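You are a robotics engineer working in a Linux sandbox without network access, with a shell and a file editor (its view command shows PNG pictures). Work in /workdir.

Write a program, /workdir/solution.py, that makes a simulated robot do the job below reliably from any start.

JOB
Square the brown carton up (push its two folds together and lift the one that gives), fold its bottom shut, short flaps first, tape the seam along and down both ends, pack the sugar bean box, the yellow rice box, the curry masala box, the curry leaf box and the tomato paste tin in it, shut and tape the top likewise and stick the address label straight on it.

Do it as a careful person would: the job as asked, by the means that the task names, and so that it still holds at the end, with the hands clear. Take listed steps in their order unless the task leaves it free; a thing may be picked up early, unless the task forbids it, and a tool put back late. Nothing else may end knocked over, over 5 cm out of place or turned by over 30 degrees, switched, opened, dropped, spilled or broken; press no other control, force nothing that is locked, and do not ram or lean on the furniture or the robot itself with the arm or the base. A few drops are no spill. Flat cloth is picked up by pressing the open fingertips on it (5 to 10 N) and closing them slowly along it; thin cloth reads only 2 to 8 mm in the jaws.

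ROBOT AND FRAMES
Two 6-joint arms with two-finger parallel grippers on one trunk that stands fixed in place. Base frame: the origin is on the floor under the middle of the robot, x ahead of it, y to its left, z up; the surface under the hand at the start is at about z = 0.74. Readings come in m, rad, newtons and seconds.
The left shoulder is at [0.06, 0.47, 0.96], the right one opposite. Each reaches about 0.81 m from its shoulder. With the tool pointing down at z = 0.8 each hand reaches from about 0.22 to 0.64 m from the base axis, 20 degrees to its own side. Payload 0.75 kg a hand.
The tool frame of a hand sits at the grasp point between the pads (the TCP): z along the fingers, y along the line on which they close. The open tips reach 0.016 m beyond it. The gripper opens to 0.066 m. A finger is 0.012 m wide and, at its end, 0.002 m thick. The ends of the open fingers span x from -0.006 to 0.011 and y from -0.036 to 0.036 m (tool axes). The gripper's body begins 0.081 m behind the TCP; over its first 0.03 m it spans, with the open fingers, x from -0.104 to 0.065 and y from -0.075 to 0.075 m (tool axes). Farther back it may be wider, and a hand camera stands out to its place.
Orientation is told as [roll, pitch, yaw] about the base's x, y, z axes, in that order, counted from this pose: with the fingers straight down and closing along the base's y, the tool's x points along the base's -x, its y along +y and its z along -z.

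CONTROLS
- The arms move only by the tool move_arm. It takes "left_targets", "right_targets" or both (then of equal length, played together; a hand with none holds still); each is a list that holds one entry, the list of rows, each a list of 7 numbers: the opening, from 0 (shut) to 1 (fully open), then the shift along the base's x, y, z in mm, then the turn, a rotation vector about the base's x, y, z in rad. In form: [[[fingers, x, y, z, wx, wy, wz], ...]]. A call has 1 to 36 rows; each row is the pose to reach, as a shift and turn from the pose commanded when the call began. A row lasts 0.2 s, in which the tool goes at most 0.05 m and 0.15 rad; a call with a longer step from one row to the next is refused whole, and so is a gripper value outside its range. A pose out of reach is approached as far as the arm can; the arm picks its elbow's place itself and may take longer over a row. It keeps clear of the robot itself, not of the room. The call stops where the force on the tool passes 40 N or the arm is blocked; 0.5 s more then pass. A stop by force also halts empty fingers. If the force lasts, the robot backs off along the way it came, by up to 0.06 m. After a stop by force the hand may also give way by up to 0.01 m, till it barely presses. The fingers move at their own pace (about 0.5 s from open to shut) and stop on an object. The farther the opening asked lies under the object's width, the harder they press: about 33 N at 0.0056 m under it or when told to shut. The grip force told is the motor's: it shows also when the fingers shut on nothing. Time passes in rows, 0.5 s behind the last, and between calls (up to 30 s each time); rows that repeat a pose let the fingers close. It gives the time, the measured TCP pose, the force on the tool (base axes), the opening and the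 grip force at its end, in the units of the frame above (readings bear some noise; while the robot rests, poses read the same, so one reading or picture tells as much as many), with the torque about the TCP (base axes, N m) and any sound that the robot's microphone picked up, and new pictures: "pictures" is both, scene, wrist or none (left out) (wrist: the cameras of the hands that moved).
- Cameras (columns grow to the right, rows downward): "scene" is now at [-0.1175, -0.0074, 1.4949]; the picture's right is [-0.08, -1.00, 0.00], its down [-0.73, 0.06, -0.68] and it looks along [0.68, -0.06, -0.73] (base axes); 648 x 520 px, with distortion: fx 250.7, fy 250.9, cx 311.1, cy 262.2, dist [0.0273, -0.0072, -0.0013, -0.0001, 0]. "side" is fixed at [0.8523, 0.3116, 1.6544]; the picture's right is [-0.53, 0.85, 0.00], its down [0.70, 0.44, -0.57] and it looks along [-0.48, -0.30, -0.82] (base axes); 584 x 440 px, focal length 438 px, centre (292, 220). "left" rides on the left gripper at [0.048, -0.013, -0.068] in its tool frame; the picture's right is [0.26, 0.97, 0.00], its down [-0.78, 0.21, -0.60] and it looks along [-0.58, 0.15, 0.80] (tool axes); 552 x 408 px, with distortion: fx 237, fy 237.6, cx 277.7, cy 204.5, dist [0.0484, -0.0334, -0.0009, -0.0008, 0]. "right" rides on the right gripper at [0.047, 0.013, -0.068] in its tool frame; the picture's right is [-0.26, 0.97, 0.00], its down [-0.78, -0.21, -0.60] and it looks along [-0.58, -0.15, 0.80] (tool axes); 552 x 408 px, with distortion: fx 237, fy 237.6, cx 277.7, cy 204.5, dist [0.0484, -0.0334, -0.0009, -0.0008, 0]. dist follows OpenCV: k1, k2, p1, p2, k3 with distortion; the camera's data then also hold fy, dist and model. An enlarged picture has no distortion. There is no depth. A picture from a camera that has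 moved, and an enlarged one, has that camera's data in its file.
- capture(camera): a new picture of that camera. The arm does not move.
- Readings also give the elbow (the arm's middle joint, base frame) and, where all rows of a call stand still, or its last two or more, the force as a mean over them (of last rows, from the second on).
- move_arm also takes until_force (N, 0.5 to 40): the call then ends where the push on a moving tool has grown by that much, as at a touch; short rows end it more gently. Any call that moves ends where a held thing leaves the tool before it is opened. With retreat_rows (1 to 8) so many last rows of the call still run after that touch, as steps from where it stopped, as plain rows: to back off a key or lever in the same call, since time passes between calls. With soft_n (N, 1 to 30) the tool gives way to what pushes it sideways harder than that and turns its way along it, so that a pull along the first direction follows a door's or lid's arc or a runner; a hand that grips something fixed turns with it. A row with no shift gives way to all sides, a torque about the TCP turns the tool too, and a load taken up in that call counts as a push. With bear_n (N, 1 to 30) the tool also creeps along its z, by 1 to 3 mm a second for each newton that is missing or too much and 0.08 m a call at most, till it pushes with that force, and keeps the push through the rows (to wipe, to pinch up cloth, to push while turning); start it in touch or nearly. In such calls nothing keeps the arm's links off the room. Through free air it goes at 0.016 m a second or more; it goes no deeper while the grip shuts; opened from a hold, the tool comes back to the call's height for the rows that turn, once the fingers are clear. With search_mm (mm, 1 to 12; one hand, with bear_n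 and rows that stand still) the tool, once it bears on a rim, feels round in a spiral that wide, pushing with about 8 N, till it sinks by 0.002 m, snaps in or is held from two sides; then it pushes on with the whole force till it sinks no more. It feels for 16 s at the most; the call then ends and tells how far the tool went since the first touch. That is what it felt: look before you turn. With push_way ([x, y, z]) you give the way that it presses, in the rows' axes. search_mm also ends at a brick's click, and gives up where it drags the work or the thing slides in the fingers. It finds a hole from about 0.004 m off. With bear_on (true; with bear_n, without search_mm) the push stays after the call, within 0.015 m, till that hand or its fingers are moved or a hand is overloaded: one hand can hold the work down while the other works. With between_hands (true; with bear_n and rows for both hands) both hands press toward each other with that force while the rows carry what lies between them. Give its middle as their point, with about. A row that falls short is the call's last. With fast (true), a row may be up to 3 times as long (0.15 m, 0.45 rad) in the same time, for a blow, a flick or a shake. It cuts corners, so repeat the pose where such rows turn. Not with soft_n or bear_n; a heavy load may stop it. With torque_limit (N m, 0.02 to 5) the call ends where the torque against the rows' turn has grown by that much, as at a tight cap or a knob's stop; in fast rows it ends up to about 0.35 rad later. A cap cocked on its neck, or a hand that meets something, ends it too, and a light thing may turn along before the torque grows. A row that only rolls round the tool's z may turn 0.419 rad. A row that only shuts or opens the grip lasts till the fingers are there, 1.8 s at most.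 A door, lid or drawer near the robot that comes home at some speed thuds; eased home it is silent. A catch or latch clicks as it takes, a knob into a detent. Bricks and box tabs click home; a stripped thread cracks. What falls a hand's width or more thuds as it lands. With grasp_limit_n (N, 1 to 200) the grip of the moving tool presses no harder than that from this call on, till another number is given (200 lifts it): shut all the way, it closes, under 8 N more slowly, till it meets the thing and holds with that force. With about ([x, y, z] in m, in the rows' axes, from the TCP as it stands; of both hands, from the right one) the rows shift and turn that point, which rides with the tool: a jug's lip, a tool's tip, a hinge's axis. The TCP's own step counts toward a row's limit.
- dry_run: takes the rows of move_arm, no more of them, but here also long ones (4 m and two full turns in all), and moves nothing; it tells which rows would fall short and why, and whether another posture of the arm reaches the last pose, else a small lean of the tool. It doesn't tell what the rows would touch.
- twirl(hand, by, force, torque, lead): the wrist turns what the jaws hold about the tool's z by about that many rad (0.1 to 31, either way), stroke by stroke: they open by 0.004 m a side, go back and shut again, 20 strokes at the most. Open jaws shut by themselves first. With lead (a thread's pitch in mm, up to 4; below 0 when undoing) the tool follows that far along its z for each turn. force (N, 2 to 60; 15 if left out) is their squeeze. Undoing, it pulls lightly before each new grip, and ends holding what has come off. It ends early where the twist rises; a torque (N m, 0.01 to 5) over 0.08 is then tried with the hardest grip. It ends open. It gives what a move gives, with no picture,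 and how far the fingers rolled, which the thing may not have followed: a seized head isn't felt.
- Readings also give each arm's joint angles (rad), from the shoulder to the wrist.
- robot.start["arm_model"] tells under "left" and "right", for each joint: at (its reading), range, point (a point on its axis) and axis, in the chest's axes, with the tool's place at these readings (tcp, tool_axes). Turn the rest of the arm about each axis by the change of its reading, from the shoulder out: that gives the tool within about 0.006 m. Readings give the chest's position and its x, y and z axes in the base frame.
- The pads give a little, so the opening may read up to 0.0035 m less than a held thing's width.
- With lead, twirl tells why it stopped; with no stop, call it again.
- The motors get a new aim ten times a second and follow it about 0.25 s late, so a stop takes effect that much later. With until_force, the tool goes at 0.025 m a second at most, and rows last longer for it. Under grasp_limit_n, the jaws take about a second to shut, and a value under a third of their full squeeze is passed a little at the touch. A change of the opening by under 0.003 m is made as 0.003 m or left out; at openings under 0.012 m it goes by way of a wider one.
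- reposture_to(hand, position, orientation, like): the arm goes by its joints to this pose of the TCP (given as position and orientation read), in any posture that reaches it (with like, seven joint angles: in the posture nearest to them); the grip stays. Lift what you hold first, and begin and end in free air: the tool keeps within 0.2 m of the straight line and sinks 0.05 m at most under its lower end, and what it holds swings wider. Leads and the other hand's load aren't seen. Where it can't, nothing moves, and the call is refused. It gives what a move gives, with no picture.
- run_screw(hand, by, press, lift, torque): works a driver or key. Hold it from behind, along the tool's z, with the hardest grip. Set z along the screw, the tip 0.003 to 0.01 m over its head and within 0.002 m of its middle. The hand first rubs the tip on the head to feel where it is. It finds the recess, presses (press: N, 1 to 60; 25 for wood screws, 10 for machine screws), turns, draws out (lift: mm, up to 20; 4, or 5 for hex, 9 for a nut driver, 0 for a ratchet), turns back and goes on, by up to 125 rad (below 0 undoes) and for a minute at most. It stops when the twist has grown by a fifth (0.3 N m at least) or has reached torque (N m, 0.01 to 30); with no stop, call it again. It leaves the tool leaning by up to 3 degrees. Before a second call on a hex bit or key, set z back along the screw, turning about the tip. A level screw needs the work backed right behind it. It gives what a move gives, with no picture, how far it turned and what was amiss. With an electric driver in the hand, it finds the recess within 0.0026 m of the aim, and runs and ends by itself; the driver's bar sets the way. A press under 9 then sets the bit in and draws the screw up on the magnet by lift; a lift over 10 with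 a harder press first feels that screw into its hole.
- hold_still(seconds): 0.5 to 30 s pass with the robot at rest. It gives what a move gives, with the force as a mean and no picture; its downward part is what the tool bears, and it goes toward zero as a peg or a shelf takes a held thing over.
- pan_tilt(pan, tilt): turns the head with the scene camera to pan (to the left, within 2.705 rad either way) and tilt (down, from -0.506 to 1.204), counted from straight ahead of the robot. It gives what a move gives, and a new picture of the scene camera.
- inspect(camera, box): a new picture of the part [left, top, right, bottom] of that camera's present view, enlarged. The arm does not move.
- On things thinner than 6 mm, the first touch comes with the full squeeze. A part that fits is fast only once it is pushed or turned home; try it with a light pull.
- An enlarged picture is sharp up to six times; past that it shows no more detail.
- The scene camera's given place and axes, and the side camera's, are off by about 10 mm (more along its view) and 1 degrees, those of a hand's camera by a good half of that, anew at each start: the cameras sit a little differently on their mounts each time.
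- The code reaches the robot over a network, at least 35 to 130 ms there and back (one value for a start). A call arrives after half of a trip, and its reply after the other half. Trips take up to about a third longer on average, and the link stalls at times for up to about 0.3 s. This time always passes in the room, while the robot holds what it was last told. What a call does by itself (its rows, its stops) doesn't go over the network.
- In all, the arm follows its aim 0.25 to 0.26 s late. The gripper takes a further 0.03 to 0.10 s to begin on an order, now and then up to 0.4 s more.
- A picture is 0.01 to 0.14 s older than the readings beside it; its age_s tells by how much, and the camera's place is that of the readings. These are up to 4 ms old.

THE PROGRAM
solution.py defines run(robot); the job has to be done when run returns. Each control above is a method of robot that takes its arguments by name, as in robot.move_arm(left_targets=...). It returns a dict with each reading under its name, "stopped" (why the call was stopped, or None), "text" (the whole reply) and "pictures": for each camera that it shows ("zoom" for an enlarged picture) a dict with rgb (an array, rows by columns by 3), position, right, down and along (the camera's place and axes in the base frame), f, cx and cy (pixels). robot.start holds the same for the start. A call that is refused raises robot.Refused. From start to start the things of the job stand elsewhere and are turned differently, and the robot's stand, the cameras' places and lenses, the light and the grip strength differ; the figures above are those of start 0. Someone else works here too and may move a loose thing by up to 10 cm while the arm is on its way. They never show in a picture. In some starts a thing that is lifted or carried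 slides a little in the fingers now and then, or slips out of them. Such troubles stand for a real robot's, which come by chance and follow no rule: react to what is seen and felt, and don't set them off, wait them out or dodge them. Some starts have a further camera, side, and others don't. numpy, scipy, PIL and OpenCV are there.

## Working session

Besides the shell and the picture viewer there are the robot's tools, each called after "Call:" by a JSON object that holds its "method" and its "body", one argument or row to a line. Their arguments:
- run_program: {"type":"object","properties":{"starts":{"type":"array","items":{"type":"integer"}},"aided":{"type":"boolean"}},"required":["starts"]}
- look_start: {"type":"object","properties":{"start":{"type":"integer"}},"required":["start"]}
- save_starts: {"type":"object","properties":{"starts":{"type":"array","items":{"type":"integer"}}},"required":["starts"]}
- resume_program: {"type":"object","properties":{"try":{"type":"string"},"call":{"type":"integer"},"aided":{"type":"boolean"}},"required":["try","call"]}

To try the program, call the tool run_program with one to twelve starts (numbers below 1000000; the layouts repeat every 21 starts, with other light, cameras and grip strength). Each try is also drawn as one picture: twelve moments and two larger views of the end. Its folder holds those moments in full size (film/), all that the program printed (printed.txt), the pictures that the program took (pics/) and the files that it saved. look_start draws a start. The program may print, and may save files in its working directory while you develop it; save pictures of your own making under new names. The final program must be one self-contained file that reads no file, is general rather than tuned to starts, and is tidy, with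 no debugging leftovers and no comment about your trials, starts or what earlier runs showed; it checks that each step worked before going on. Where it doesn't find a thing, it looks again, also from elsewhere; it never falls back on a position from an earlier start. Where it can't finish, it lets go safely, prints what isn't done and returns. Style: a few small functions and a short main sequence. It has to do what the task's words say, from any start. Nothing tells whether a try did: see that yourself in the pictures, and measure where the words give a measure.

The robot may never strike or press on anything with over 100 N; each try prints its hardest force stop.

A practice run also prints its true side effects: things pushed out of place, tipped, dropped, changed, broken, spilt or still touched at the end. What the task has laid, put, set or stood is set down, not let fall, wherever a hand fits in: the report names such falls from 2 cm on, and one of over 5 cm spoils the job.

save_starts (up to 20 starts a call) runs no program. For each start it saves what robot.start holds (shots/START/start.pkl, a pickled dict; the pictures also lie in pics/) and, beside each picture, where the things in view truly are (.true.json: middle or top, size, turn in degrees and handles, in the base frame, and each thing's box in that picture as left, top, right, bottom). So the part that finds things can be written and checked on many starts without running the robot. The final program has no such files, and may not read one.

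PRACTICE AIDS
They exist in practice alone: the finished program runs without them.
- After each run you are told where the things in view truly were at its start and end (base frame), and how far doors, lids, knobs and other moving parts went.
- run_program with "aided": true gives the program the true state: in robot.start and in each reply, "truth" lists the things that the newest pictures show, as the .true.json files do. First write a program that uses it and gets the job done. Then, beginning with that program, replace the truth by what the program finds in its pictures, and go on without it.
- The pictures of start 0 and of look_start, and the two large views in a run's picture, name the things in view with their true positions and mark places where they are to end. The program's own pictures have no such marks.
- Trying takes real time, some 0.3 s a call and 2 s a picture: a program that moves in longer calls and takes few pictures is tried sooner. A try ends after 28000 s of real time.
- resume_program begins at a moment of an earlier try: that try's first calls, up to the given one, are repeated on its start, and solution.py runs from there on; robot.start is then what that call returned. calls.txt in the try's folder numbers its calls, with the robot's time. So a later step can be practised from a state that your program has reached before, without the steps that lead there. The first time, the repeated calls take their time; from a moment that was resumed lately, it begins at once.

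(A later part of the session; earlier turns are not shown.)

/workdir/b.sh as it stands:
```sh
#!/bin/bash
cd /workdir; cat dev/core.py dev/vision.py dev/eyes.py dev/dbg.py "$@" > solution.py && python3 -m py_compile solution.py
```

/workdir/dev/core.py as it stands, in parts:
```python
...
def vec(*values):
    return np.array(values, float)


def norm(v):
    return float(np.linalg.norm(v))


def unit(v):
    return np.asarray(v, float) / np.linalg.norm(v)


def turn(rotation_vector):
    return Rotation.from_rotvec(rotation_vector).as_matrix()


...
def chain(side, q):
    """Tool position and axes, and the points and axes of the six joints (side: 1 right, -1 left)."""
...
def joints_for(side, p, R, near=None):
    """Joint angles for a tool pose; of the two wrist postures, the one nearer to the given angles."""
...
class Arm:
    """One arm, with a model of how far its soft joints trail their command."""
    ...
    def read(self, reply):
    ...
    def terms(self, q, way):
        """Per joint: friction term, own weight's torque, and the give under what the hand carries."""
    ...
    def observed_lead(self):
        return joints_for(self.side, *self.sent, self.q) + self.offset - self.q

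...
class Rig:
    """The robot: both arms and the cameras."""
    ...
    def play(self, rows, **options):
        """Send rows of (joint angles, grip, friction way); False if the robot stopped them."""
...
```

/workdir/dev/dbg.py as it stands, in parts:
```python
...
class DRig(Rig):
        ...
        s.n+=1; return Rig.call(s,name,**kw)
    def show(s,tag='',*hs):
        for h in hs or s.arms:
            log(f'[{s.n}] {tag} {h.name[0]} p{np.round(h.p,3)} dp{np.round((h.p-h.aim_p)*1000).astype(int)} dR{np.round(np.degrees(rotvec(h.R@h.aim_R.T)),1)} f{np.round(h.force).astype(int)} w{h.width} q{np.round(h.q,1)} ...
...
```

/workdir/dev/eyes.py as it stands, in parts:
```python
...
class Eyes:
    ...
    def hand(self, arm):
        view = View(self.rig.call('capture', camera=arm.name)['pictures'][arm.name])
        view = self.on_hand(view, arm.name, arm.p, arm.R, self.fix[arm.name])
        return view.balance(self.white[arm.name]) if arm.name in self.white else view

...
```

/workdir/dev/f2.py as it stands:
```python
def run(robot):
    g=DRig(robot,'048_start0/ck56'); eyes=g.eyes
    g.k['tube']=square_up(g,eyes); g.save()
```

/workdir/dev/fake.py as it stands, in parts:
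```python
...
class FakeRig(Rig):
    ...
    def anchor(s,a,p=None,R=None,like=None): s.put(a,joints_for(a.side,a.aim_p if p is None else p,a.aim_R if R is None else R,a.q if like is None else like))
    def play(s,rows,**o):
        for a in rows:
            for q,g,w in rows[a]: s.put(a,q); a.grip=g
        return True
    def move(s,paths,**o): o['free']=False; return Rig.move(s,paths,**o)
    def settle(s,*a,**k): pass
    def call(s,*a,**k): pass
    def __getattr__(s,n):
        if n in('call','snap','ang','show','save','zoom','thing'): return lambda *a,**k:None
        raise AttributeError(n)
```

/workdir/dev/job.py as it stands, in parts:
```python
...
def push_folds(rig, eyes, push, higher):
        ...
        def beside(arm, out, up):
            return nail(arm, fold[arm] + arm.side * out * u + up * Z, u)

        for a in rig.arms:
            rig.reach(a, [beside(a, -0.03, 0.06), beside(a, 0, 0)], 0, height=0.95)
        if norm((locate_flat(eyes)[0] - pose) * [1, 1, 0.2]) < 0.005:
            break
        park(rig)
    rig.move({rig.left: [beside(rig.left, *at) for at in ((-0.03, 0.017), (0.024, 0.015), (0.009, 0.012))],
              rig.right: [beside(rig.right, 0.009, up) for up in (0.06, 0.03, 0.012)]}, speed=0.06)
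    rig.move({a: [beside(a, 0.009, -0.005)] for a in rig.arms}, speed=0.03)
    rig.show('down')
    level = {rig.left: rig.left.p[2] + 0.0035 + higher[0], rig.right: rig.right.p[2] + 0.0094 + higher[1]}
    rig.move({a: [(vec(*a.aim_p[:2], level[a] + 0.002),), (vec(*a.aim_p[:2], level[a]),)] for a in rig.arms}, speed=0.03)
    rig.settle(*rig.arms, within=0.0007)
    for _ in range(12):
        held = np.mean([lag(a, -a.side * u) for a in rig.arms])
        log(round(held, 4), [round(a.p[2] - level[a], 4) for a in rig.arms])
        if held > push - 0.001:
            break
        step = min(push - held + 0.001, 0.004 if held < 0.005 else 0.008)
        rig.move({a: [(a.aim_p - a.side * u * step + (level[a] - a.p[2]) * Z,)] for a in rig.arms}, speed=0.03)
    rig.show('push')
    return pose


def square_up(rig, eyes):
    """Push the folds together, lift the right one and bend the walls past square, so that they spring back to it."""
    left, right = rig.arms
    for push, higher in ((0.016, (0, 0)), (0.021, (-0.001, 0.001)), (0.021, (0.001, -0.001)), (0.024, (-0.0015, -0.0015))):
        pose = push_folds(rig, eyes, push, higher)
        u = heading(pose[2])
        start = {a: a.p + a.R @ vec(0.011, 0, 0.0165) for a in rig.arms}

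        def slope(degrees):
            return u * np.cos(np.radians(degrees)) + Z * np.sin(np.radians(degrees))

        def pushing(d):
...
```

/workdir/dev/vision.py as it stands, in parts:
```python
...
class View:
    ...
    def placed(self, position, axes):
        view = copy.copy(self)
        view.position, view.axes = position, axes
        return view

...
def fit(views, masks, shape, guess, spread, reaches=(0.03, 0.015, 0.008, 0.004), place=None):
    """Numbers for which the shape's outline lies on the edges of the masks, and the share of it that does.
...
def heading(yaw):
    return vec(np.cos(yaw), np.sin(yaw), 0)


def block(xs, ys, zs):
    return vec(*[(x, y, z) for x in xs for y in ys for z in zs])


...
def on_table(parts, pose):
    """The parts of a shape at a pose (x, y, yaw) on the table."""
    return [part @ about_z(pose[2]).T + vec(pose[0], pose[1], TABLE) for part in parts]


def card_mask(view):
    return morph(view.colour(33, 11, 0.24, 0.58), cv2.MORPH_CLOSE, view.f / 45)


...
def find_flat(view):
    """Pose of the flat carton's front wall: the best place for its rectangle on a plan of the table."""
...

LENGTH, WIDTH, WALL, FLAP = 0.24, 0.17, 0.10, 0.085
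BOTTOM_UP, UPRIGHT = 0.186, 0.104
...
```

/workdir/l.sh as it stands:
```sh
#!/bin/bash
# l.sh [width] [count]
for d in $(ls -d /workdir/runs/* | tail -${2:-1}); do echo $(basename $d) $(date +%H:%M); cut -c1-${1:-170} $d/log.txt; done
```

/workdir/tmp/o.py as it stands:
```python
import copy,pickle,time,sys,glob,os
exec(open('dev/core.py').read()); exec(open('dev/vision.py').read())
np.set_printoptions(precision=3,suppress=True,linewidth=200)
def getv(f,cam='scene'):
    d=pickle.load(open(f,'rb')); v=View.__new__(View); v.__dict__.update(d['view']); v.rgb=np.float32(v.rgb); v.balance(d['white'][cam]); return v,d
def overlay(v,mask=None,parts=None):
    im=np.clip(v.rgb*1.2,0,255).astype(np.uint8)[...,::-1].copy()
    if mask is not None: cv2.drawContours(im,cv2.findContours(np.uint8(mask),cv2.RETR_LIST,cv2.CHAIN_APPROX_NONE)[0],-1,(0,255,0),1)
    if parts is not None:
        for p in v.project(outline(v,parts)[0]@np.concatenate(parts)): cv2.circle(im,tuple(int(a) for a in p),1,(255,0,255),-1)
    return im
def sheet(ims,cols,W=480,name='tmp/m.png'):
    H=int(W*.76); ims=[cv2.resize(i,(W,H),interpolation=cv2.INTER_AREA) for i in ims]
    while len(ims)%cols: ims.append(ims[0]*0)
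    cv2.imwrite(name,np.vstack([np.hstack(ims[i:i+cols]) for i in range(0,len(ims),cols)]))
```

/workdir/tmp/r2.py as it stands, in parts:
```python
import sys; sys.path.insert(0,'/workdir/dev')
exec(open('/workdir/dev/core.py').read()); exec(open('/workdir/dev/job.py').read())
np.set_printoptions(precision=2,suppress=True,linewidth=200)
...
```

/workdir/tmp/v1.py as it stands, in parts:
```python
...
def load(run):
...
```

```bash
cd /workdir && ./l.sh 150
```

```text
050_start0 02:13
[68]  STOP stopped in row 3 (right hand): the force on the tool passed its limit at 42 N (the readings are from after the stop); the commande
[68] down l p[0.315 0.106 0.755] dp[0 0 0] dR[0. 0. 0.] f[-1 -1  0] w0.0 q[0.9 0.5 2.  0.4 0.4 2.2]
[68] down r p[ 0.387 -0.341  0.756] dp[0 0 0] dR[0. 0. 0.] f[ 1  0 -1] w0.0 q[0.2 0.5 2.1 0.6 0.6 1.1]
0.0006 [np.float64(-0.0029), np.float64(0.0008)]
0.001 [np.float64(-0.0011), np.float64(0.0008)]
0.0003 [np.float64(-0.0002), np.float64(-0.0019)]
0.0008 [np.float64(0.0003), np.float64(0.0007)]
0.0011 [np.float64(0.0005), np.float64(0.0021)]
0.0051 [np.float64(0.0006), np.float64(0.0017)]
[77]  STOP stopped in row 2 (left hand): the force on the tool passed its limit at 40 N (the readings are from after the stop); the commanded
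0.0 [np.float64(0.0008), np.float64(0.002)]
0.0042 [np.float64(0.0005), np.float64(0.002)]
0.0081 [np.float64(0.0004), np.float64(0.0018)]
[80]  STOP stopped in row 2 (left hand): the force on the tool passed its limit at 46 N (the readings are from after the stop); the commanded
0.0 [np.float64(0.0008), np.float64(0.0019)]
0.0041 [np.float64(0.0007), np.float64(0.0021)]
0.0081 [np.float64(0.0006), np.float64(0.0021)]
[83]  STOP stopped in row 2 (left hand): the force on the tool passed its limit at 41 N (the readings are from after the stop); the commanded
[83] push l p[0.318 0.089 0.759] dp[0 0 0] dR[0. 0. 0.] f[0 2 9] w0.0 q[0.9 0.6 1.8 0.3 0.5 2.4]
[83] push r p[ 0.394 -0.326  0.767] dp[0 0 0] dR[0. 0. 0.] f[0 0 3] w0.0003 q[0.2 0.4 2.1 0.6 0.6 1.2]
[85]  fbf=0 kbf=0 ktf=0 kw=178 lbf=0 ltf=0 lw=2 ([0.358, -0.048, 0.742], -79.0, 0)
[87]  fbf=0 kbf=0 ktf=0 kw=178 lbf=0 ltf=0 lw=2 ([0.358, -0.048, 0.742], -79.0, 0)
[89]  fbf=0 kbf=0 ktf=0 kw=178 lbf=0 ltf=0 lw=2 ([0.358, -0.048, 0.742], -79.0, 0)
[90] 22 l p[0.32  0.079 0.76 ] dp[0 1 0] dR[-0.  -0.2  0.1] f[ 4 -5 -4] w0.0 q[0.9 0.6 1.9 0.4 0.4 2.3]
[90] 22 r p[ 0.388 -0.301  0.822] dp[-2  0 -1] dR[-0.   0.4 -0.1] f[-2  0 -5] w0.0 q[0.3 0.3 2.1 0.5 0.8 1.4]
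locate [ 0.37   -0.0456] [-78.1  -0.8] 0.41
[91]  fbf=0 kbf=0 ktf=0 kw=178 lbf=0 ltf=0 lw=2 ([0.358, -0.048, 0.742], -79.0, 0)
[104]  STOP stopped in row 3 (right hand): the force on the tool passed its limit at 40 N (the readings are from after the stop); the commande
[104] down l p[0.317 0.093 0.754] dp[0 0 0] dR[0. 0. 0.] f[-3  2  3] w0.0 q[0.9 0.6 1.9 0.4 0.4 2.3]
[104] down r p[ 0.41  -0.357  0.756] dp[0 0 0] dR[0. 0. 0.] f[ 0 -1  8] w0.0 q[0.1 0.5 2.1 0.5 0.7 1.1]
0.0005 [np.float64(-0.0003), np.float64(0.0)]
0.0017 [np.float64(-0.0025), np.float64(0.0006)]
0.0015 [np.float64(-0.0011), np.float64(0.0008)]
0.001 [np.float64(0.0013), np.float64(-0.0016)]
0.0028 [np.float64(0.0006), np.float64(0.0001)]
0.0039 [np.float64(0.0008), np.float64(0.0017)]
0.0079 [np.float64(0.0009), np.float64(0.0018)]
[114]  STOP stopped in row 2 (left hand): the force on the tool passed its limit at 45 N (the readings are from after the stop); the commanded
0.0 [np.float64(0.001), np.float64(0.0018)]
0.0042 [np.float64(0.0009), np.float64(0.0016)]
0.0083 [np.float64(0.0008), np.float64(0.0018)]
[117]  STOP stopped in row 2 (left hand): the force on the tool passed its limit at 41 N (the readings are from after the stop); the commanded
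0.0 [np.float64(0.0012), np.float64(0.002)]
0.004 [np.float64(0.0011), np.float64(0.0022)]
[119] push l p[0.324 0.074 0.757] dp[-1  7  2] dR[0.6 0.3 0.1] f[-14  25  23] w0.0 q[0.9 0.6 1.8 0.3 0.6 2.5]
[119] push r p[ 0.42  -0.341  0.768] dp[ 4 -8  4] dR[-0.1 -0.5 -0.6] f[ -4 -13  19] w0.0006 q[0.2 0.5 2.1 0.5 0.6 1.2]
[121]  fbf=0 kbf=0 ktf=0 kw=178 lbf=0 ltf=0 lw=2 ([0.371, -0.071, 0.742], -78.0, 0)
[123]  fbf=0 kbf=0 ktf=0 kw=178 lbf=0 ltf=0 lw=2 ([0.371, -0.072, 0.742], -78.0, 0)
[125]  fbf=0 kbf=0 ktf=0 kw=178 lbf=0 ltf=0 lw=2 ([0.371, -0.072, 0.742], -78.0, 0)
[126] 22 l p[0.326 0.061 0.756] dp[-1  2 -2] dR[ 0.3 -0.1  0.3] f[ 4 -6 -4] w0.0 q[0.9 0.6 1.8 0.3 0.4 2.4]
[126] 22 r p[ 0.413 -0.312  0.82 ] dp[-3  0 -2] dR[0.2 0.6 0. ] f[-1  0 -3] w0.0 q[0.3 0.4 2.  0.4 0.8 1.3]
locate [ 0.3817 -0.0698] [-76.1  -0.5] 0.38
[127]  fbf=0 kbf=0 ktf=0 kw=178 lbf=0 ltf=0 lw=2 ([0.371, -0.073, 0.742], -78.0, 0)
[140] down l p[0.326 0.067 0.753] dp[ 0 -1  6] dR[-0.2 -0.2 -0.2] f[-7 13 17] w0.0003 q[0.9 0.6 1.8 0.3 0.5 2.5]
[140] down r p[ 0.425 -0.381  0.755] dp[-2 -1  8] dR[0.1 0.4 0.2] f[-24  -5  31] w0.0 q[0.1 0.5 2.  0.5 0.7 1.1]
0.0005 [np.float64(-0.0017), np.float64(0.0005)]
0.0015 [np.float64(-0.0001), np.float64(-0.0007)]
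0.0016 [np.float64(-0.0004), np.float64(0.0018)]
0.0021 [np.float64(-0.0002), np.float64(-0.0006)]
0.0027 [np.float64(0.0004), np.float64(-0.0009)]
0.0062 [np.float64(0.0005), np.float64(0.0011)]
0.0117 [np.float64(0.0005), np.float64(0.0029)]
[150]  STOP stopped in row 2 (left hand): the force on the tool passed its limit at 44 N (the readings are from after the stop); the commanded
0.0 [np.float64(0.0008), np.float64(0.0031)]
0.0041 [np.float64(0.0012), np.float64(0.0028)]
0.0082 [np.float64(0.0007), np.float64(0.0028)]
[153]  STOP stopped in row 2 (left hand): the force on the tool passed its limit at 44 N (the readings are from after the stop); the commanded
0.0 [np.float64(0.0009), np.float64(0.0034)]
0.0041 [np.float64(0.0012), np.float64(0.0028)]
[155] push l p[0.334 0.05  0.759] dp[-1  7  3] dR[0.6 0.3 0.1] f[-14  26  21] w0.0003 q[1.  0.7 1.6 0.2 0.6 2.6]
[155] push r p[ 0.428 -0.365  0.766] dp[ 3 -8  6] dR[ 0.  -0.7 -0.4] f[ -3 -14  29] w0.0012 q[0.1 0.5 2.  0.5 0.7 1.1]
[157]  fbf=0 kbf=0 ktf=0 kw=178 lbf=0 ltf=0 lw=2 ([0.378, -0.083, 0.742], -77.0, 0)
[159]  fbf=0 kbf=0 ktf=0 kw=178 lbf=0 ltf=0 lw=2 ([0.378, -0.083, 0.742], -77.0, 0)
[161]  fbf=0 kbf=0 ktf=0 kw=178 lbf=0 ltf=0 lw=2 ([0.378, -0.083, 0.742], -77.0, 0)
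[162] 22 l p[0.336 0.036 0.76 ] dp[-1  0  0] dR[-0.3 -0.3  0. ] f[ 3 -6 -3] w0.0 q[1.  0.7 1.7 0.3 0.5 2.5]
[162] 22 r p[ 0.421 -0.338  0.819] dp[-2  0 -1] dR[-0.1  0.4 -0.2] f[ 0  0 -3] w0.0 q[0.2 0.4 2.  0.4 0.9 1.3]
locate [ 0.3878 -0.0803] [-75.2  -0.2] 0.46
[163]  fbf=0 kbf=0 ktf=0 kw=178 lbf=0 ltf=0 lw=2 ([0.378, -0.083, 0.742], -77.0, 0)
[176] down l p[0.33  0.055 0.753] dp[ 0 -2  6] dR[-0.3 -0.1  0.1] f[-5  9 12] w0.0 q[0.9 0.7 1.7 0.3 0.5 2.5]
[176] down r p[ 0.44  -0.39   0.755] dp[1 0 8] dR[ 0.2 -0.3 -0.2] f[-18  -2  26] w0.0 q[0.1 0.6 1.9 0.5 0.8 1. ]
0.0002 [np.float64(0.002), np.float64(0.0004)]
0.0007 [np.float64(-0.0018), np.float64(-0.0002)]
0.0005 [np.float64(-0.0016), np.float64(0.0002)]
0.0009 [np.float64(-0.0007), np.float64(-0.0001)]
0.0043 [np.float64(-0.0019), np.float64(0.0005)]
0.0081 [np.float64(-0.002), np.float64(0.0007)]
0.016 [np.float64(-0.0018), np.float64(0.0003)]
[186]  STOP stopped in row 2 (left hand): the force on the tool passed its limit at 40 N (the readings are from after the stop); the commanded
0.0 [np.float64(-0.0016), np.float64(0.0007)]
0.0042 [np.float64(-0.0016), np.float64(0.0004)]
0.0081 [np.float64(-0.0015), np.float64(0.0002)]
0.0158 [np.float64(-0.0014), np.float64(-0.0006)]
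[190]  STOP stopped in row 2 (left hand): the force on the tool passed its limit at 40 N (the readings are from after the stop); the commanded
0.0 [np.float64(-0.0014), np.float64(-0.0011)]
[191] push l p[0.34  0.035 0.754] dp[-1  4 -1] dR[0.3 0.1 0. ] f[-8 15 11] w0.0 q[1.  0.7 1.5 0.1 0.7 2.7]
[191] push r p[ 0.444 -0.386  0.762] dp[ 0 -4 -1] dR[ 0.  -0.2 -0.2] f[ 8 -4 -3] w0.0 q[0.1 0.5 2.  0.4 0.7 1.2]
[192]  STOP stopped in row 4 (left hand): the force on the tool passed its limit at 56 N (the readings are from after the stop); the commanded
[193]  fbf=0 kbf=0 ktf=0 kw=178 lbf=0 ltf=0 lw=2 ([0.389, -0.095, 0.742], -77.0, 0)
[195]  fbf=0 kbf=0 ktf=0 kw=178 lbf=0 ltf=0 lw=2 ([0.394, -0.112, 0.742], -76.0, 0)
[197]  fbf=0 kbf=0 ktf=0 kw=178 lbf=0 ltf=0 lw=2 ([0.394, -0.113, 0.742], -76.0, 0)
[198] 22 l p[0.343 0.02  0.753] dp[-1  0 -1] dR[ 0.4 -0.3 -0.1] f[ 4 -7 -3] w0.0 q[1.  0.7 1.6 0.2 0.5 2.6]
[198] 22 r p[ 0.436 -0.355  0.814] dp[-3  1 -1] dR[ 0.1  0.1 -0.4] f[-2 -1 -4] w0.0 q[0.1 0.4 1.9 0.4 0.9 1.2]
locate [ 0.4055 -0.1116] [-74.3  -0.3] 0.43
[199]  fbf=0 kbf=0 ktf=0 kw=178 lbf=0 ltf=0 lw=2 ([0.395, -0.114, 0.742], -76.0, 0)
```

```bash
cd /workdir && head -c 1500 runs/050_start0/calls.txt; ls runs/050_start0 | head -20; cat > tmp/k1.py <<'E'
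exec(open('tmp/o.py').read())
A=[];B=[]
for run in ('026_start11','026_start5','026_start2'):
  D,T=pickle.load(open(f'runs/{run}/D.pkl','rb'))
  for h,side in (('left',-1),('right',1)):
    a=Arm(h,side); A=[];B=[]
    for d in D:
        if d['kind']!=h or abs(d['q'][4])<.3: continue
        dq=joints_for(side,*d['sent'],d['q'])-d['q']; p,R,pts,ax=chain(side,d['q']); J=np.r_[np.cross(ax,p-pts).T,ax.T]; M=np.linalg.inv(J.T)[:3]
        own=a.terms(d['q'],np.zeros(6))[1]
        A.append(np.c_[M*dq,(M*own)[:,1:5]]); B.append(-d['f'])
    A=np.concatenate(A);B=np.concatenate(B); k=np.linalg.lstsq(A,B,rcond=None)[0]; print(run,h,k.round(2),np.std(B).round(2),np.std(A@k-B).round(2))
E
python3 tmp/k1.py
```

```text
1 1.4 s reposture_to
2 3.0 s reposture_to
3 3.0 s inspect
4 3.2 s inspect
5 5.3 s reposture_to
6 5.4 s capture
7 6.7 s reposture_to
8 6.7 s capture
9 7.9 s reposture_to
10 7.9 s capture
11 9.2 s reposture_to
12 9.2 s capture
13 10.9 s reposture_to
14 10.9 s capture
15 12.2 s reposture_to
16 12.3 s capture
17 15.7 s reposture_to
18 15.7 s capture
19 17.3 s reposture_to
20 17.3 s capture
21 23.0 s reposture_to
22 23.1 s capture
23 24.4 s reposture_to
24 24.5 s capture
25 26.2 s reposture_to
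26 26.2 s capture
27 27.5 s reposture_to
28 27.5 s capture
29 31.7 s reposture_to
30 33.2 s reposture_to
31 33.3 s capture
32 34.4 s reposture_to
33 34.5 s capture
34 35.6 s reposture_to
35 35.6 s capture
36 36.8 s reposture_to
37 36.8 s capture
38 39.7 s reposture_to
39 39.7 s capture
40 40.9 s reposture_to
41 40.9 s capture
42 45.5 s reposture_to
43 45.5 s capture
44 47.7 s reposture_to
45 47.7 s capture
46 51.4 s reposture_to
47 51.4 s capture
48 52.7 s reposture_to
49 52.7 s capture
50 53.9 s reposture_to
51 54.0 s capture
52 55.1 s reposture_to
53 55.2 s capture
54 59.0 s reposture_to
55 59.1 s inspect
56 59.4 s inspect
57 59.4 s inspect
58 59.6 s inspect
59 61.0 s move_arm
60 64.2 s move_arm
61 65.5 s move_arm
62 66.7 s move_arm
63 69.5 s move_arm
64 70.7 s move_arm
65 70.8 s inspect
66 71.0 s inspect
67 73.8 s move_arm
68 75.2 s move_arm
69 76.4 s move_arm
70 77.3 s move_arm
71 78.3 s move_arm
72 79.1 s move_arm
73 79.8 s move_arm
74 80.6 s move_arm
75 81.3 s move_arm
76 82.1 s move_acalls.txt
film
film.png
fit091.png
fit127.png
fit163.png
fit199.png
log.txt
pics
printed.txt
solution.py
v091_box.pkl
v127_box.pkl
v163_box.pkl
v199_box.pkl
026_start11 left [ 22.02  68.85  42.28  15.22  -1.55 -14.84  -0.15  -0.04  -0.02   0.1 ] 4.64 1.33
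026_start11 right [ 40.09  54.96  60.82  27.91 -26.33  -7.74  -0.13  -0.08  -0.65   0.5 ] 4.56 1.17
026_start5 left [ 60.56  49.45  67.09  -0.97 -25.91  10.17  -0.12  -0.12  -0.57  -0.27] 4.66 1.43
026_start5 right [ 78.11  46.13  57.92  27.22 -93.28 -22.97  -0.06  -0.02  -0.26   1.5 ] 4.63 1.92
026_start2 left [ 72.68  54.59  26.73 -12.99 -52.1   21.6   -0.09   0.03   1.16   0.1 ] 5.03 2.05
026_start2 right [27.11 62.57 60.33 -1.41 -0.6   4.05 -0.16 -0.08 -0.44 -0.94] 3.84 1.22
```

```bash
cd /workdir && python3 - <<'E'
s=open('dev/job.py').read()
s=s.replace("rig.left.p[2] + 0.0035 + higher[0], rig.right: rig.right.p[2] + 0.0094 + higher[1]","rig.left.p[2] + 0.0003, rig.right: rig.right.p[2] + 0.0052 + higher")
s=s.replace("((0.016, (0, 0)), (0.021, (-0.001, 0.001)), (0.021, (0.001, -0.001)), (0.024, (-0.0015, -0.0015)))","((0.014, 0), (0.018, 0.0015))")
s=s.replace("beside(a, 0.009, -0.005)","beside(a, 0.009, 0)").replace("(0.024, 0.015), (0.009, 0.012)","(0.024, 0.017), (0.009, 0.014)")
s=s.replace("[round(a.p[2] - level[a], 4) for a in rig.arms])","[float(round(a.p[2] - level[a], 4)) for a in rig.arms], rig.left.force, rig.right.force)")
open('dev/job.py','w').write(s)
s=open('dev/dbg.py').read()
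s=s.replace("    def show(s,","""    def play(s,rows,**o):
        ok=Rig.play(s,rows,**o)
        if ok:
            with open('joint.txt','a') as f:
                for a in rows:
                    p,R,pts,ax=chain(a.side,a.q); J=np.r_[np.cross(ax,p-pts).T,ax.T]; tau=-J.T@np.r_[a.force,s.last[a.name+'_torque']]
                    print(s.n,a.side,*a.observed_lead(),*tau,*a.terms(a.q,a.way)[1],*a.way,file=f)
        return ok
    def show(s,""",1)
open('dev/dbg.py','w').write(s)
E
./b.sh dev/job.py dev/f2.py
```

```text
(no output)
```

Call:
{"method": "resume_program", "body": {
  "try": "048_start0",
  "call": 56,
  "aided": true
}}

```text
start 0: the program ran to its end; ended at 117 s after 40 calls; force stops 0; side effects: none; picture: runs/051_start0/film.png
truly, at the start (base frame, m): brown carton middle [0.35, -0.03, 0.742], turned -81.0 degrees; sugar bean box middle [0.329, 0.158, 0.761], turned 20.0 degrees; brown carton inside top [0.306, -0.037, 0.828], turned -81.0 degrees; yellow rice box middle [0.282, 0.334, 0.761], turned -127.0 degrees; curry masala box middle [0.521, 0.071, 0.755], turned 15.0 degrees; curry leaf box middle [0.45, 0.199, 0.754], turned -3.0 degrees; tomato paste tin middle [0.252, -0.398, 0.759], turned -117.0 degrees; address label middle [0.581, 0.265, 0.815], turned -123.0 degrees; brown carton left wall middle [0.344, 0.005, 0.749], turned to 2.0 degrees (shut 90.0, open 0.0); brown carton front bottom flap middle [0.257, -0.045, 0.742], turned to 0.0 degrees (shut 90.0, open 0.0); brown carton left bottom flap middle [0.255, -0.01, 0.749], turned to 0.0 degrees (shut 90.0, open 0.0); brown carton back wall middle [0.378, -0.197, 0.752], turned to 178.0 degrees (shut 90.0, open 0.0); brown carton left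 top flap middle [0.433, 0.02, 0.749], turned to 0.0 degrees (shut 90.0, open 0.0); brown carton front top flap middle [0.442, -0.014, 0.742], turned to 0.0 degrees (shut 90.0, open 0.0); brown carton back bottom flap middle [0.285, -0.213, 0.752], turned to 0.0 degrees (shut 90.0, open 0.0); brown carton back top flap middle [0.47, -0.182, 0.752], turned to 0.0 degrees (shut 90.0, open 0.0)
truly, at the end (base frame, m): brown carton middle [0.364, -0.069, 0.742], turned -79.0 degrees; sugar bean box middle [0.33, 0.17, 0.761], turned 11.0 degrees; brown carton inside top [0.32, -0.077, 0.828], turned -79.0 degrees; yellow rice box middle [0.282, 0.334, 0.761], turned -127.0 degrees; curry masala box middle [0.523, 0.071, 0.755], turned 15.0 degrees; curry leaf box middle [0.45, 0.199, 0.754], turned -3.0 degrees; tomato paste tin middle [0.252, -0.398, 0.759], turned -117.0 degrees; address label middle [0.581, 0.265, 0.815], turned -123.0 degrees; brown carton right bottom flap middle [0.297, -0.201, 0.828], turned to 0.0 degrees (shut 90.0, open 0.0); red tape gun middle [0.436, -0.388, 0.769], turned 19.0 degrees; brown carton right wall middle [0.386, -0.184, 0.829], turned to 93.2 degrees (shut 90.0, open 0.0); brown carton right top flap middle [0.474, -0.167, 0.828], turned to 0.0 degrees (shut 90.0, open 0.0); brown carton back bottom flap middle [0.27, -0.077, 0.915], turned to 0.1 degrees (shut 90.0, open 0.0); brown carton back wall middle [0.362, -0.06, 0.915], turned to 86.8 degrees (shut 90.0, open 0.0); brown carton left top flap middle [0.429, 0.072, 0.828], turned to -0.0 degrees (shut 90.0, open 0.0); label feeder middle [0.603, 0.251, 0.777], turned -123.0 degrees
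truly, parts that move: brown carton left wall turns from 90 (shut) to 0 (open) degrees: 2 at the start, 2 to 135 on the way, 135 at the end; brown carton front bottom flap turns from 90 (shut) to 0 (open) degrees: 0 at the start, 0 to 0 on the way, 0 at the end; brown carton left bottom flap turns from 90 (shut) to 0 (open) degrees: 0 at the start, 0 to 0 on the way, 0 at the end; brown carton back wall turns from 90 (shut) to 0 (open) degrees: 178 at the start, 45 to 178 on the way, 86.8 at the end; brown carton left top flap turns from 90 (shut) to 0 (open) degrees: 0 at the start, 0 to 0 on the way, -0 at the end; brown carton front top flap turns from 90 (shut) to 0 (open) degrees: 0 at the start, 0 to 0 on the way, 0 at the end; brown carton back bottom flap turns from 90 (shut) to 0 (open) degrees: 0 at the start, 0 to 0.1 on the way, 0.1 at the end; brown carton back top flap turns from 90 (shut) to 0 (open) degrees: 0 at the start, 0 to 0.1 on the way, 0.1 at the end
```

```bash
cd /workdir && ./l.sh 150; cat > tmp/k2.py <<'E'
import numpy as np,sys,glob,cv2
D=np.concatenate([np.loadtxt(f) for p in sys.argv[1:] for f in glob.glob(f'/workdir/runs/{p}*/joint.txt')]); im=np.full((560,1200,3),255,np.uint8)
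for j in range(6):
    x=D[:,2+j]; y=D[:,8+j]; ox,oy=200+400*(j%3),140+280*(j//3); sx,sy=180/np.abs(x).max(),125/np.abs(y).max()
    cv2.line(im,(ox-190,oy),(ox+190,oy),(200,200,200)); cv2.line(im,(ox,oy-130),(ox,oy+130),(200,200,200))
    for a,b,s in zip(x,y,D[:,1]): cv2.circle(im,(int(ox+a*sx),int(oy-b*sy)),2,(255,0,0) if s<0 else (0,0,255),-1)
    cv2.putText(im,f'q{j} x{np.abs(x).max():.3f} y{np.abs(y).max():.1f}',(ox-190,oy-120),0,.5,(0,0,0))
cv2.imwrite('/workdir/tmp/m.png',im)
E
python3 tmp/k2.py 051
```

```text
051_start0 02:15
[68] down l p[0.313 0.109 0.757] dp[ 2 -4  4] dR[-0.7 -0.2  0.1] f[-2  1  9] w0.0 q[0.9 0.5 2.  0.4 0.4 2.3]
[68] down r p[ 0.388 -0.341  0.756] dp[-1 -1  4] dR[ 0.1  0.4 -0. ] f[-9 -8 24] w0.0 q[0.2 0.5 2.1 0.6 0.6 1.1]
-0.0006 [0.0013, -0.001] [-1.1 -2.1  6.8] [-3.2 -0.9  2.7]
0.0006 [-0.0025, -0.0007] [-3.2  4.3  1.9] [ 1.2 -0.3 -4. ]
0.0006 [-0.0013, 0.0024] [-3.   4.6  1.7] [ 0.   0.3 -4. ]
0.0004 [-0.0008, -0.0001] [-2.8  4.7  1.3] [-2.4  0.   3.4]
0.0043 [-0.0011, -0.0009] [-4.7 10.3  3.8] [-2.1 -5.6  4.7]
0.0082 [-0.002, -0.0005] [-5.8 14.4  4.8] [ 0.8 -9.1  0.9]
0.0147 [-0.0031, 0.0001] [-11.   25.4  10. ] [  0.9 -17.8  -0.8]
[77] push l p[0.315 0.101 0.754] dp[-1 14 -9] dR[ 1.9  1.5 -0.2] f[-11  25  10] w0.0 q[0.9 0.6 1.9 0.3 0.5 2.4]
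[77] push r p[ 0.391 -0.327  0.761] dp[  7 -14  -1] dR[-0.5 -0.6 -1.4] f[  1 -18  -1] w0.0 q[0.2 0.5 2.1 0.5 0.6 1.2]
[79]  fbf=0 kbf=0 kw=175 lbf=0 ltf=0 lw=5 rbf=-0 ([0.354, -0.032, 0.742], -81.0, 0)
[81]  fbf=0 kbf=0 kw=170 lbf=0 ltf=0 lw=10 rbf=-0 ([0.355, -0.032, 0.742], -81.0, 0)
[83]  fbf=0 kbf=0 kw=166 lbf=0 ltf=0 lw=14 rbf=-0 ([0.355, -0.032, 0.742], -81.0, 0)
[84] 22 l p[0.319 0.099 0.754] dp[ 2  8 -1] dR[ 0.6  0.7 -0.1] f[1 8 4] w0.0 q[0.9 0.6 1.9 0.4 0.4 2.3]
[84] 22 r p[ 0.395 -0.319  0.818] dp[  7 -15   2] dR[-0.8 -0.9 -1.1] f[  1 -16  -1] w0.0 q[0.3 0.3 2.1 0.4 0.8 1.4]
locate [ 0.3635 -0.0291] [-79.5  20.9] 0.46
[85]  fbf=0 kbf=0 kw=158 lbf=0 ltf=0 lw=22 rbf=-0 ([0.355, -0.033, 0.742], -81.0, 0)
[86] 87 l p[0.323 0.058 0.761] dp[  0   7 -10] dR[ 1.1  0.2 -0.1] f[ 2  2 -3] w0.0 q[0.9 0.6 1.9 1.1 0.3 1.6]
[86] 87 r p[ 0.377 -0.214  0.926] dp[ 4  2 10] dR[ 1.2 -1.  -0.5] f[-4 -5 11] w0.0 q[0.5 0.2 1.9 0.4 1.  1.8]
[87]  fbf=0 kbf=0 ktf=0 kw=89 lbf=0 ltf=0 lw=91 rbf=-0 ([0.363, -0.076, 0.749], -79.0, 3)
[90] 135 r p[ 0.353 -0.094  0.872] dp[1 0 3] dR[ 0.2 -0.3 -0.1] f[-5 -7  5] w0.0 q[0.8 0.4 1.7 0.3 0.9 2. ]
[91]  fbf=0 ftf=0 kbf=0 ktf=0 kw=45 rbf=-0 rtf=-0 rw=135 ([0.363, -0.072, 0.742], -79.0, 0)
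locate [ 0.3712 -0.0566] [-78.8  90.8] 0.52
[96]  kbf=0 kw=87 ltf=-0 rbf=0 rtf=0 rw=93 ([0.364, -0.069, 0.742], -79.0, 0)
checkpoint 96
```

View /workdir/tmp/m.png

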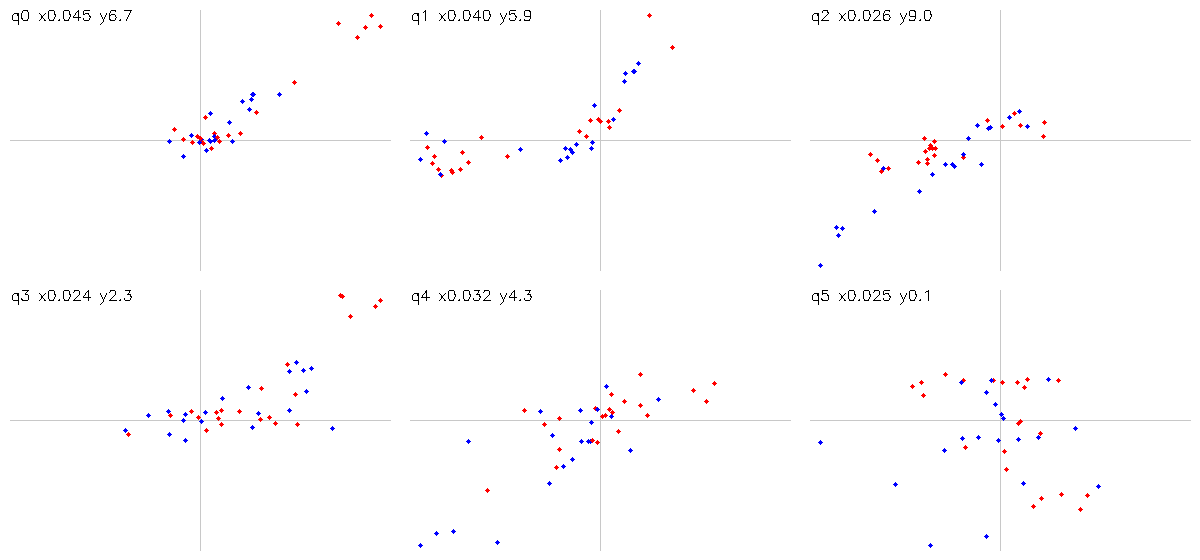

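```bash
cd /workdir && python3 mont.py 051 './fit*.png' 2 700
```

```text
/workdir/runs/051_start0 2
```

View /workdir/tmp/m.png

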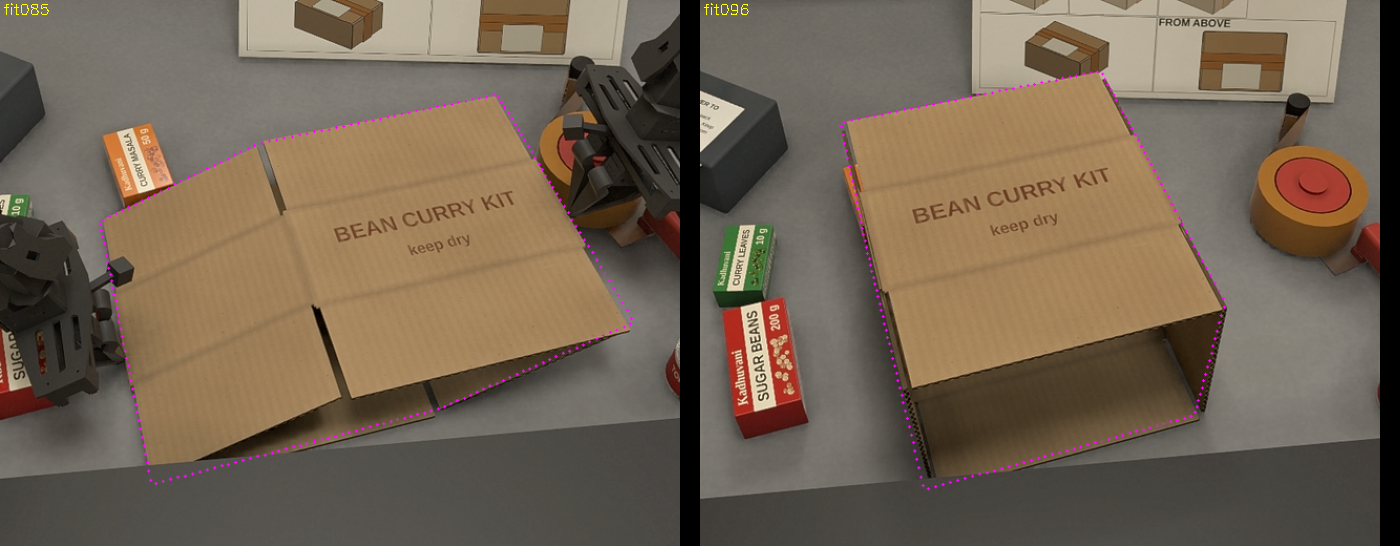

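```bash
cd /workdir && python3 - <<'E'
s=open('dev/vision.py').read()
a=s.index("LENGTH, WIDTH, WALL, FLAP")
s=s[:a]+'''LENGTH, WIDTH, WALL, FLAP, CARD = 0.24, 0.17, 0.10, 0.085, 0.0035
LYING, STANDING, ON_END = np.column_stack([X, Z, -Y]), np.eye(3), np.column_stack([Z, Y, -X])
OPEN, SHUT = np.zeros(4), np.full(4, np.pi / 2)
K=[.05,.0515,.0485,.002]


def carton(pose, stance, walls=np.pi / 2, upper=OPEN, lower=OPEN):
    """The carton's twelve panels; the flaps' angles go round from the end that its yaw points to."""
    a, b = LENGTH / 2 * X, WIDTH / 2 * heading(walls)
    corners = [a - b, a + b, b - a, -a - b, a - b]
    parts = []
    for k, (p, q) in enumerate(zip(corners, corners[1:])):
        along, half = unit(q - p), norm(q - p) / 2
        out = vec(along[1], -along[0], 0)
        parts.append((p + q) / 2 + block((-half, half), (0, CARD), (-K[0], K[0])) @ [along, out, Z])
        for up, angle in ((Z, upper[k]), (-Z, lower[k])):
            c, s = np.cos(angle), np.sin(angle)
            flap = block((K[3] - half, half - K[3]), (0, CARD), (0, FLAP)) @ [along, c * out + s * up, c * up - s * out]
            parts.append((p + q) / 2 + up * (K[1] if k % 2 else K[2]) + flap)
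    parts = np.array(parts) @ stance.T
    return on_table(parts - parts[..., 2].min() * Z, pose)


def tube(x):
    return carton(x, LYING, x[3])
'''
open('dev/vision.py','w').write(s)
E
cat > tmp/v4.py <<'E'
exec(open('tmp/v1.py').read().split("if __name__")[0]); load1=load
exec(open('tmp/o.py').read())
def sh(x):
    K[:]=x[33:37]; return carton(x,LYING,np.radians(2))
def solve(s,VL,VR,free):
    views=[s]+VL+VR
    def place(x):
        out=[s.placed(s.position+x[3:6],turn(x[6:9])@s.axes)]
        for side,V,y in ((-1,VL,x[9:21]),(1,VR,x[21:33])):
            for v in V:
                p,R=chain(side,v.q+y[:6])[:2]; out.append(v.placed(p+R@(v.hand[0]+y[6:9]),R@turn(y[9:])@v.hand[1]))
        return out
    sp=np.r_[.03,.03,.1,[.012]*3,[.02]*3,([.04]*6+[.005]*3+[.008]*3)*2,[.002*free+1e-6]*4]; g=find_flat(s); g[:2]+=.085*heading(g[2])[:2]
    return fit(views,[card_mask(v) for v in views],sh,np.r_[g,np.zeros(30),.05,.0515,.0485,.002],sp,(.08,.05,.03,.015,.008,.004,.003),place),place
for run in ('026_start11','026_start5','026_start2'):
    V,T=load1(run); s=V['scene'][0]; c=T['brown carton']; tr=vec(*c['centre'][:2],np.radians(c['yaw'])); tr[:2]+=.085*heading(tr[2])[:2]
    t=time.time(); (x0,sup),place=solve(s,V['left'][::2],V['right'][::2],1); print(run,(x0[:3]-tr)*1000,round(sup,2),x0[33:]*1000,time.time()-t)
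K[:]=[.05,.0515,.0485,.002]
for f in ('051_start0/v085','051_start0/v096','048_start15/v087'):
    v,d=getv(f'runs/{f}_box.pkl'); g=d['x'].copy(); g[:2]+=.085*np.cos(g[3])*heading(g[2])[:2]; x,s=fit([v],[card_mask(v)],tube,g,vec(.03,.03,.1,.3)); print(x[:2]-.085*np.cos(x[3])*heading(x[2])[:2],np.degrees(x[2:]),s)
    def sh(x): K[:]=x[4:]; return tube(x)
    x,s=fit([v],[card_mask(v)],sh,np.r_[x,K],np.r_[.03,.03,.1,.3,[.002]*4],(.006,.004)); print(x[4:]*1000,s); K[:]=[.05,.0515,.0485,.002]
E
python3 tmp/v4.py
```

```text
026_start11 [ 0.004 -2.309  0.163] 0.78 [50.001 51.037 47.989  3.001] 5.689844846725464
026_start5 [-3.559  3.629  7.548] 0.76 [50.205 51.259 47.704  3.335] 5.292067050933838
026_start2 [ 0.832  1.347 14.856] 0.75 [50.004 51.158 47.994  3.373] 5.695310831069946
[ 0.361 -0.028] [-80.278  21.391] 0.6435643564356436
[49.999 51.507 47.804  1.996] 0.6268656716417911
[ 0.368 -0.06 ] [-78.937  91.848] 0.7722772277227723
[49.985 51.797 48.369  2.946] 0.7850467289719626
[ 0.505 -0.095] [-82.781  93.403] 0.8421052631578947
[50.076 50.973 47.958  2.907] 0.9009009009009009
```

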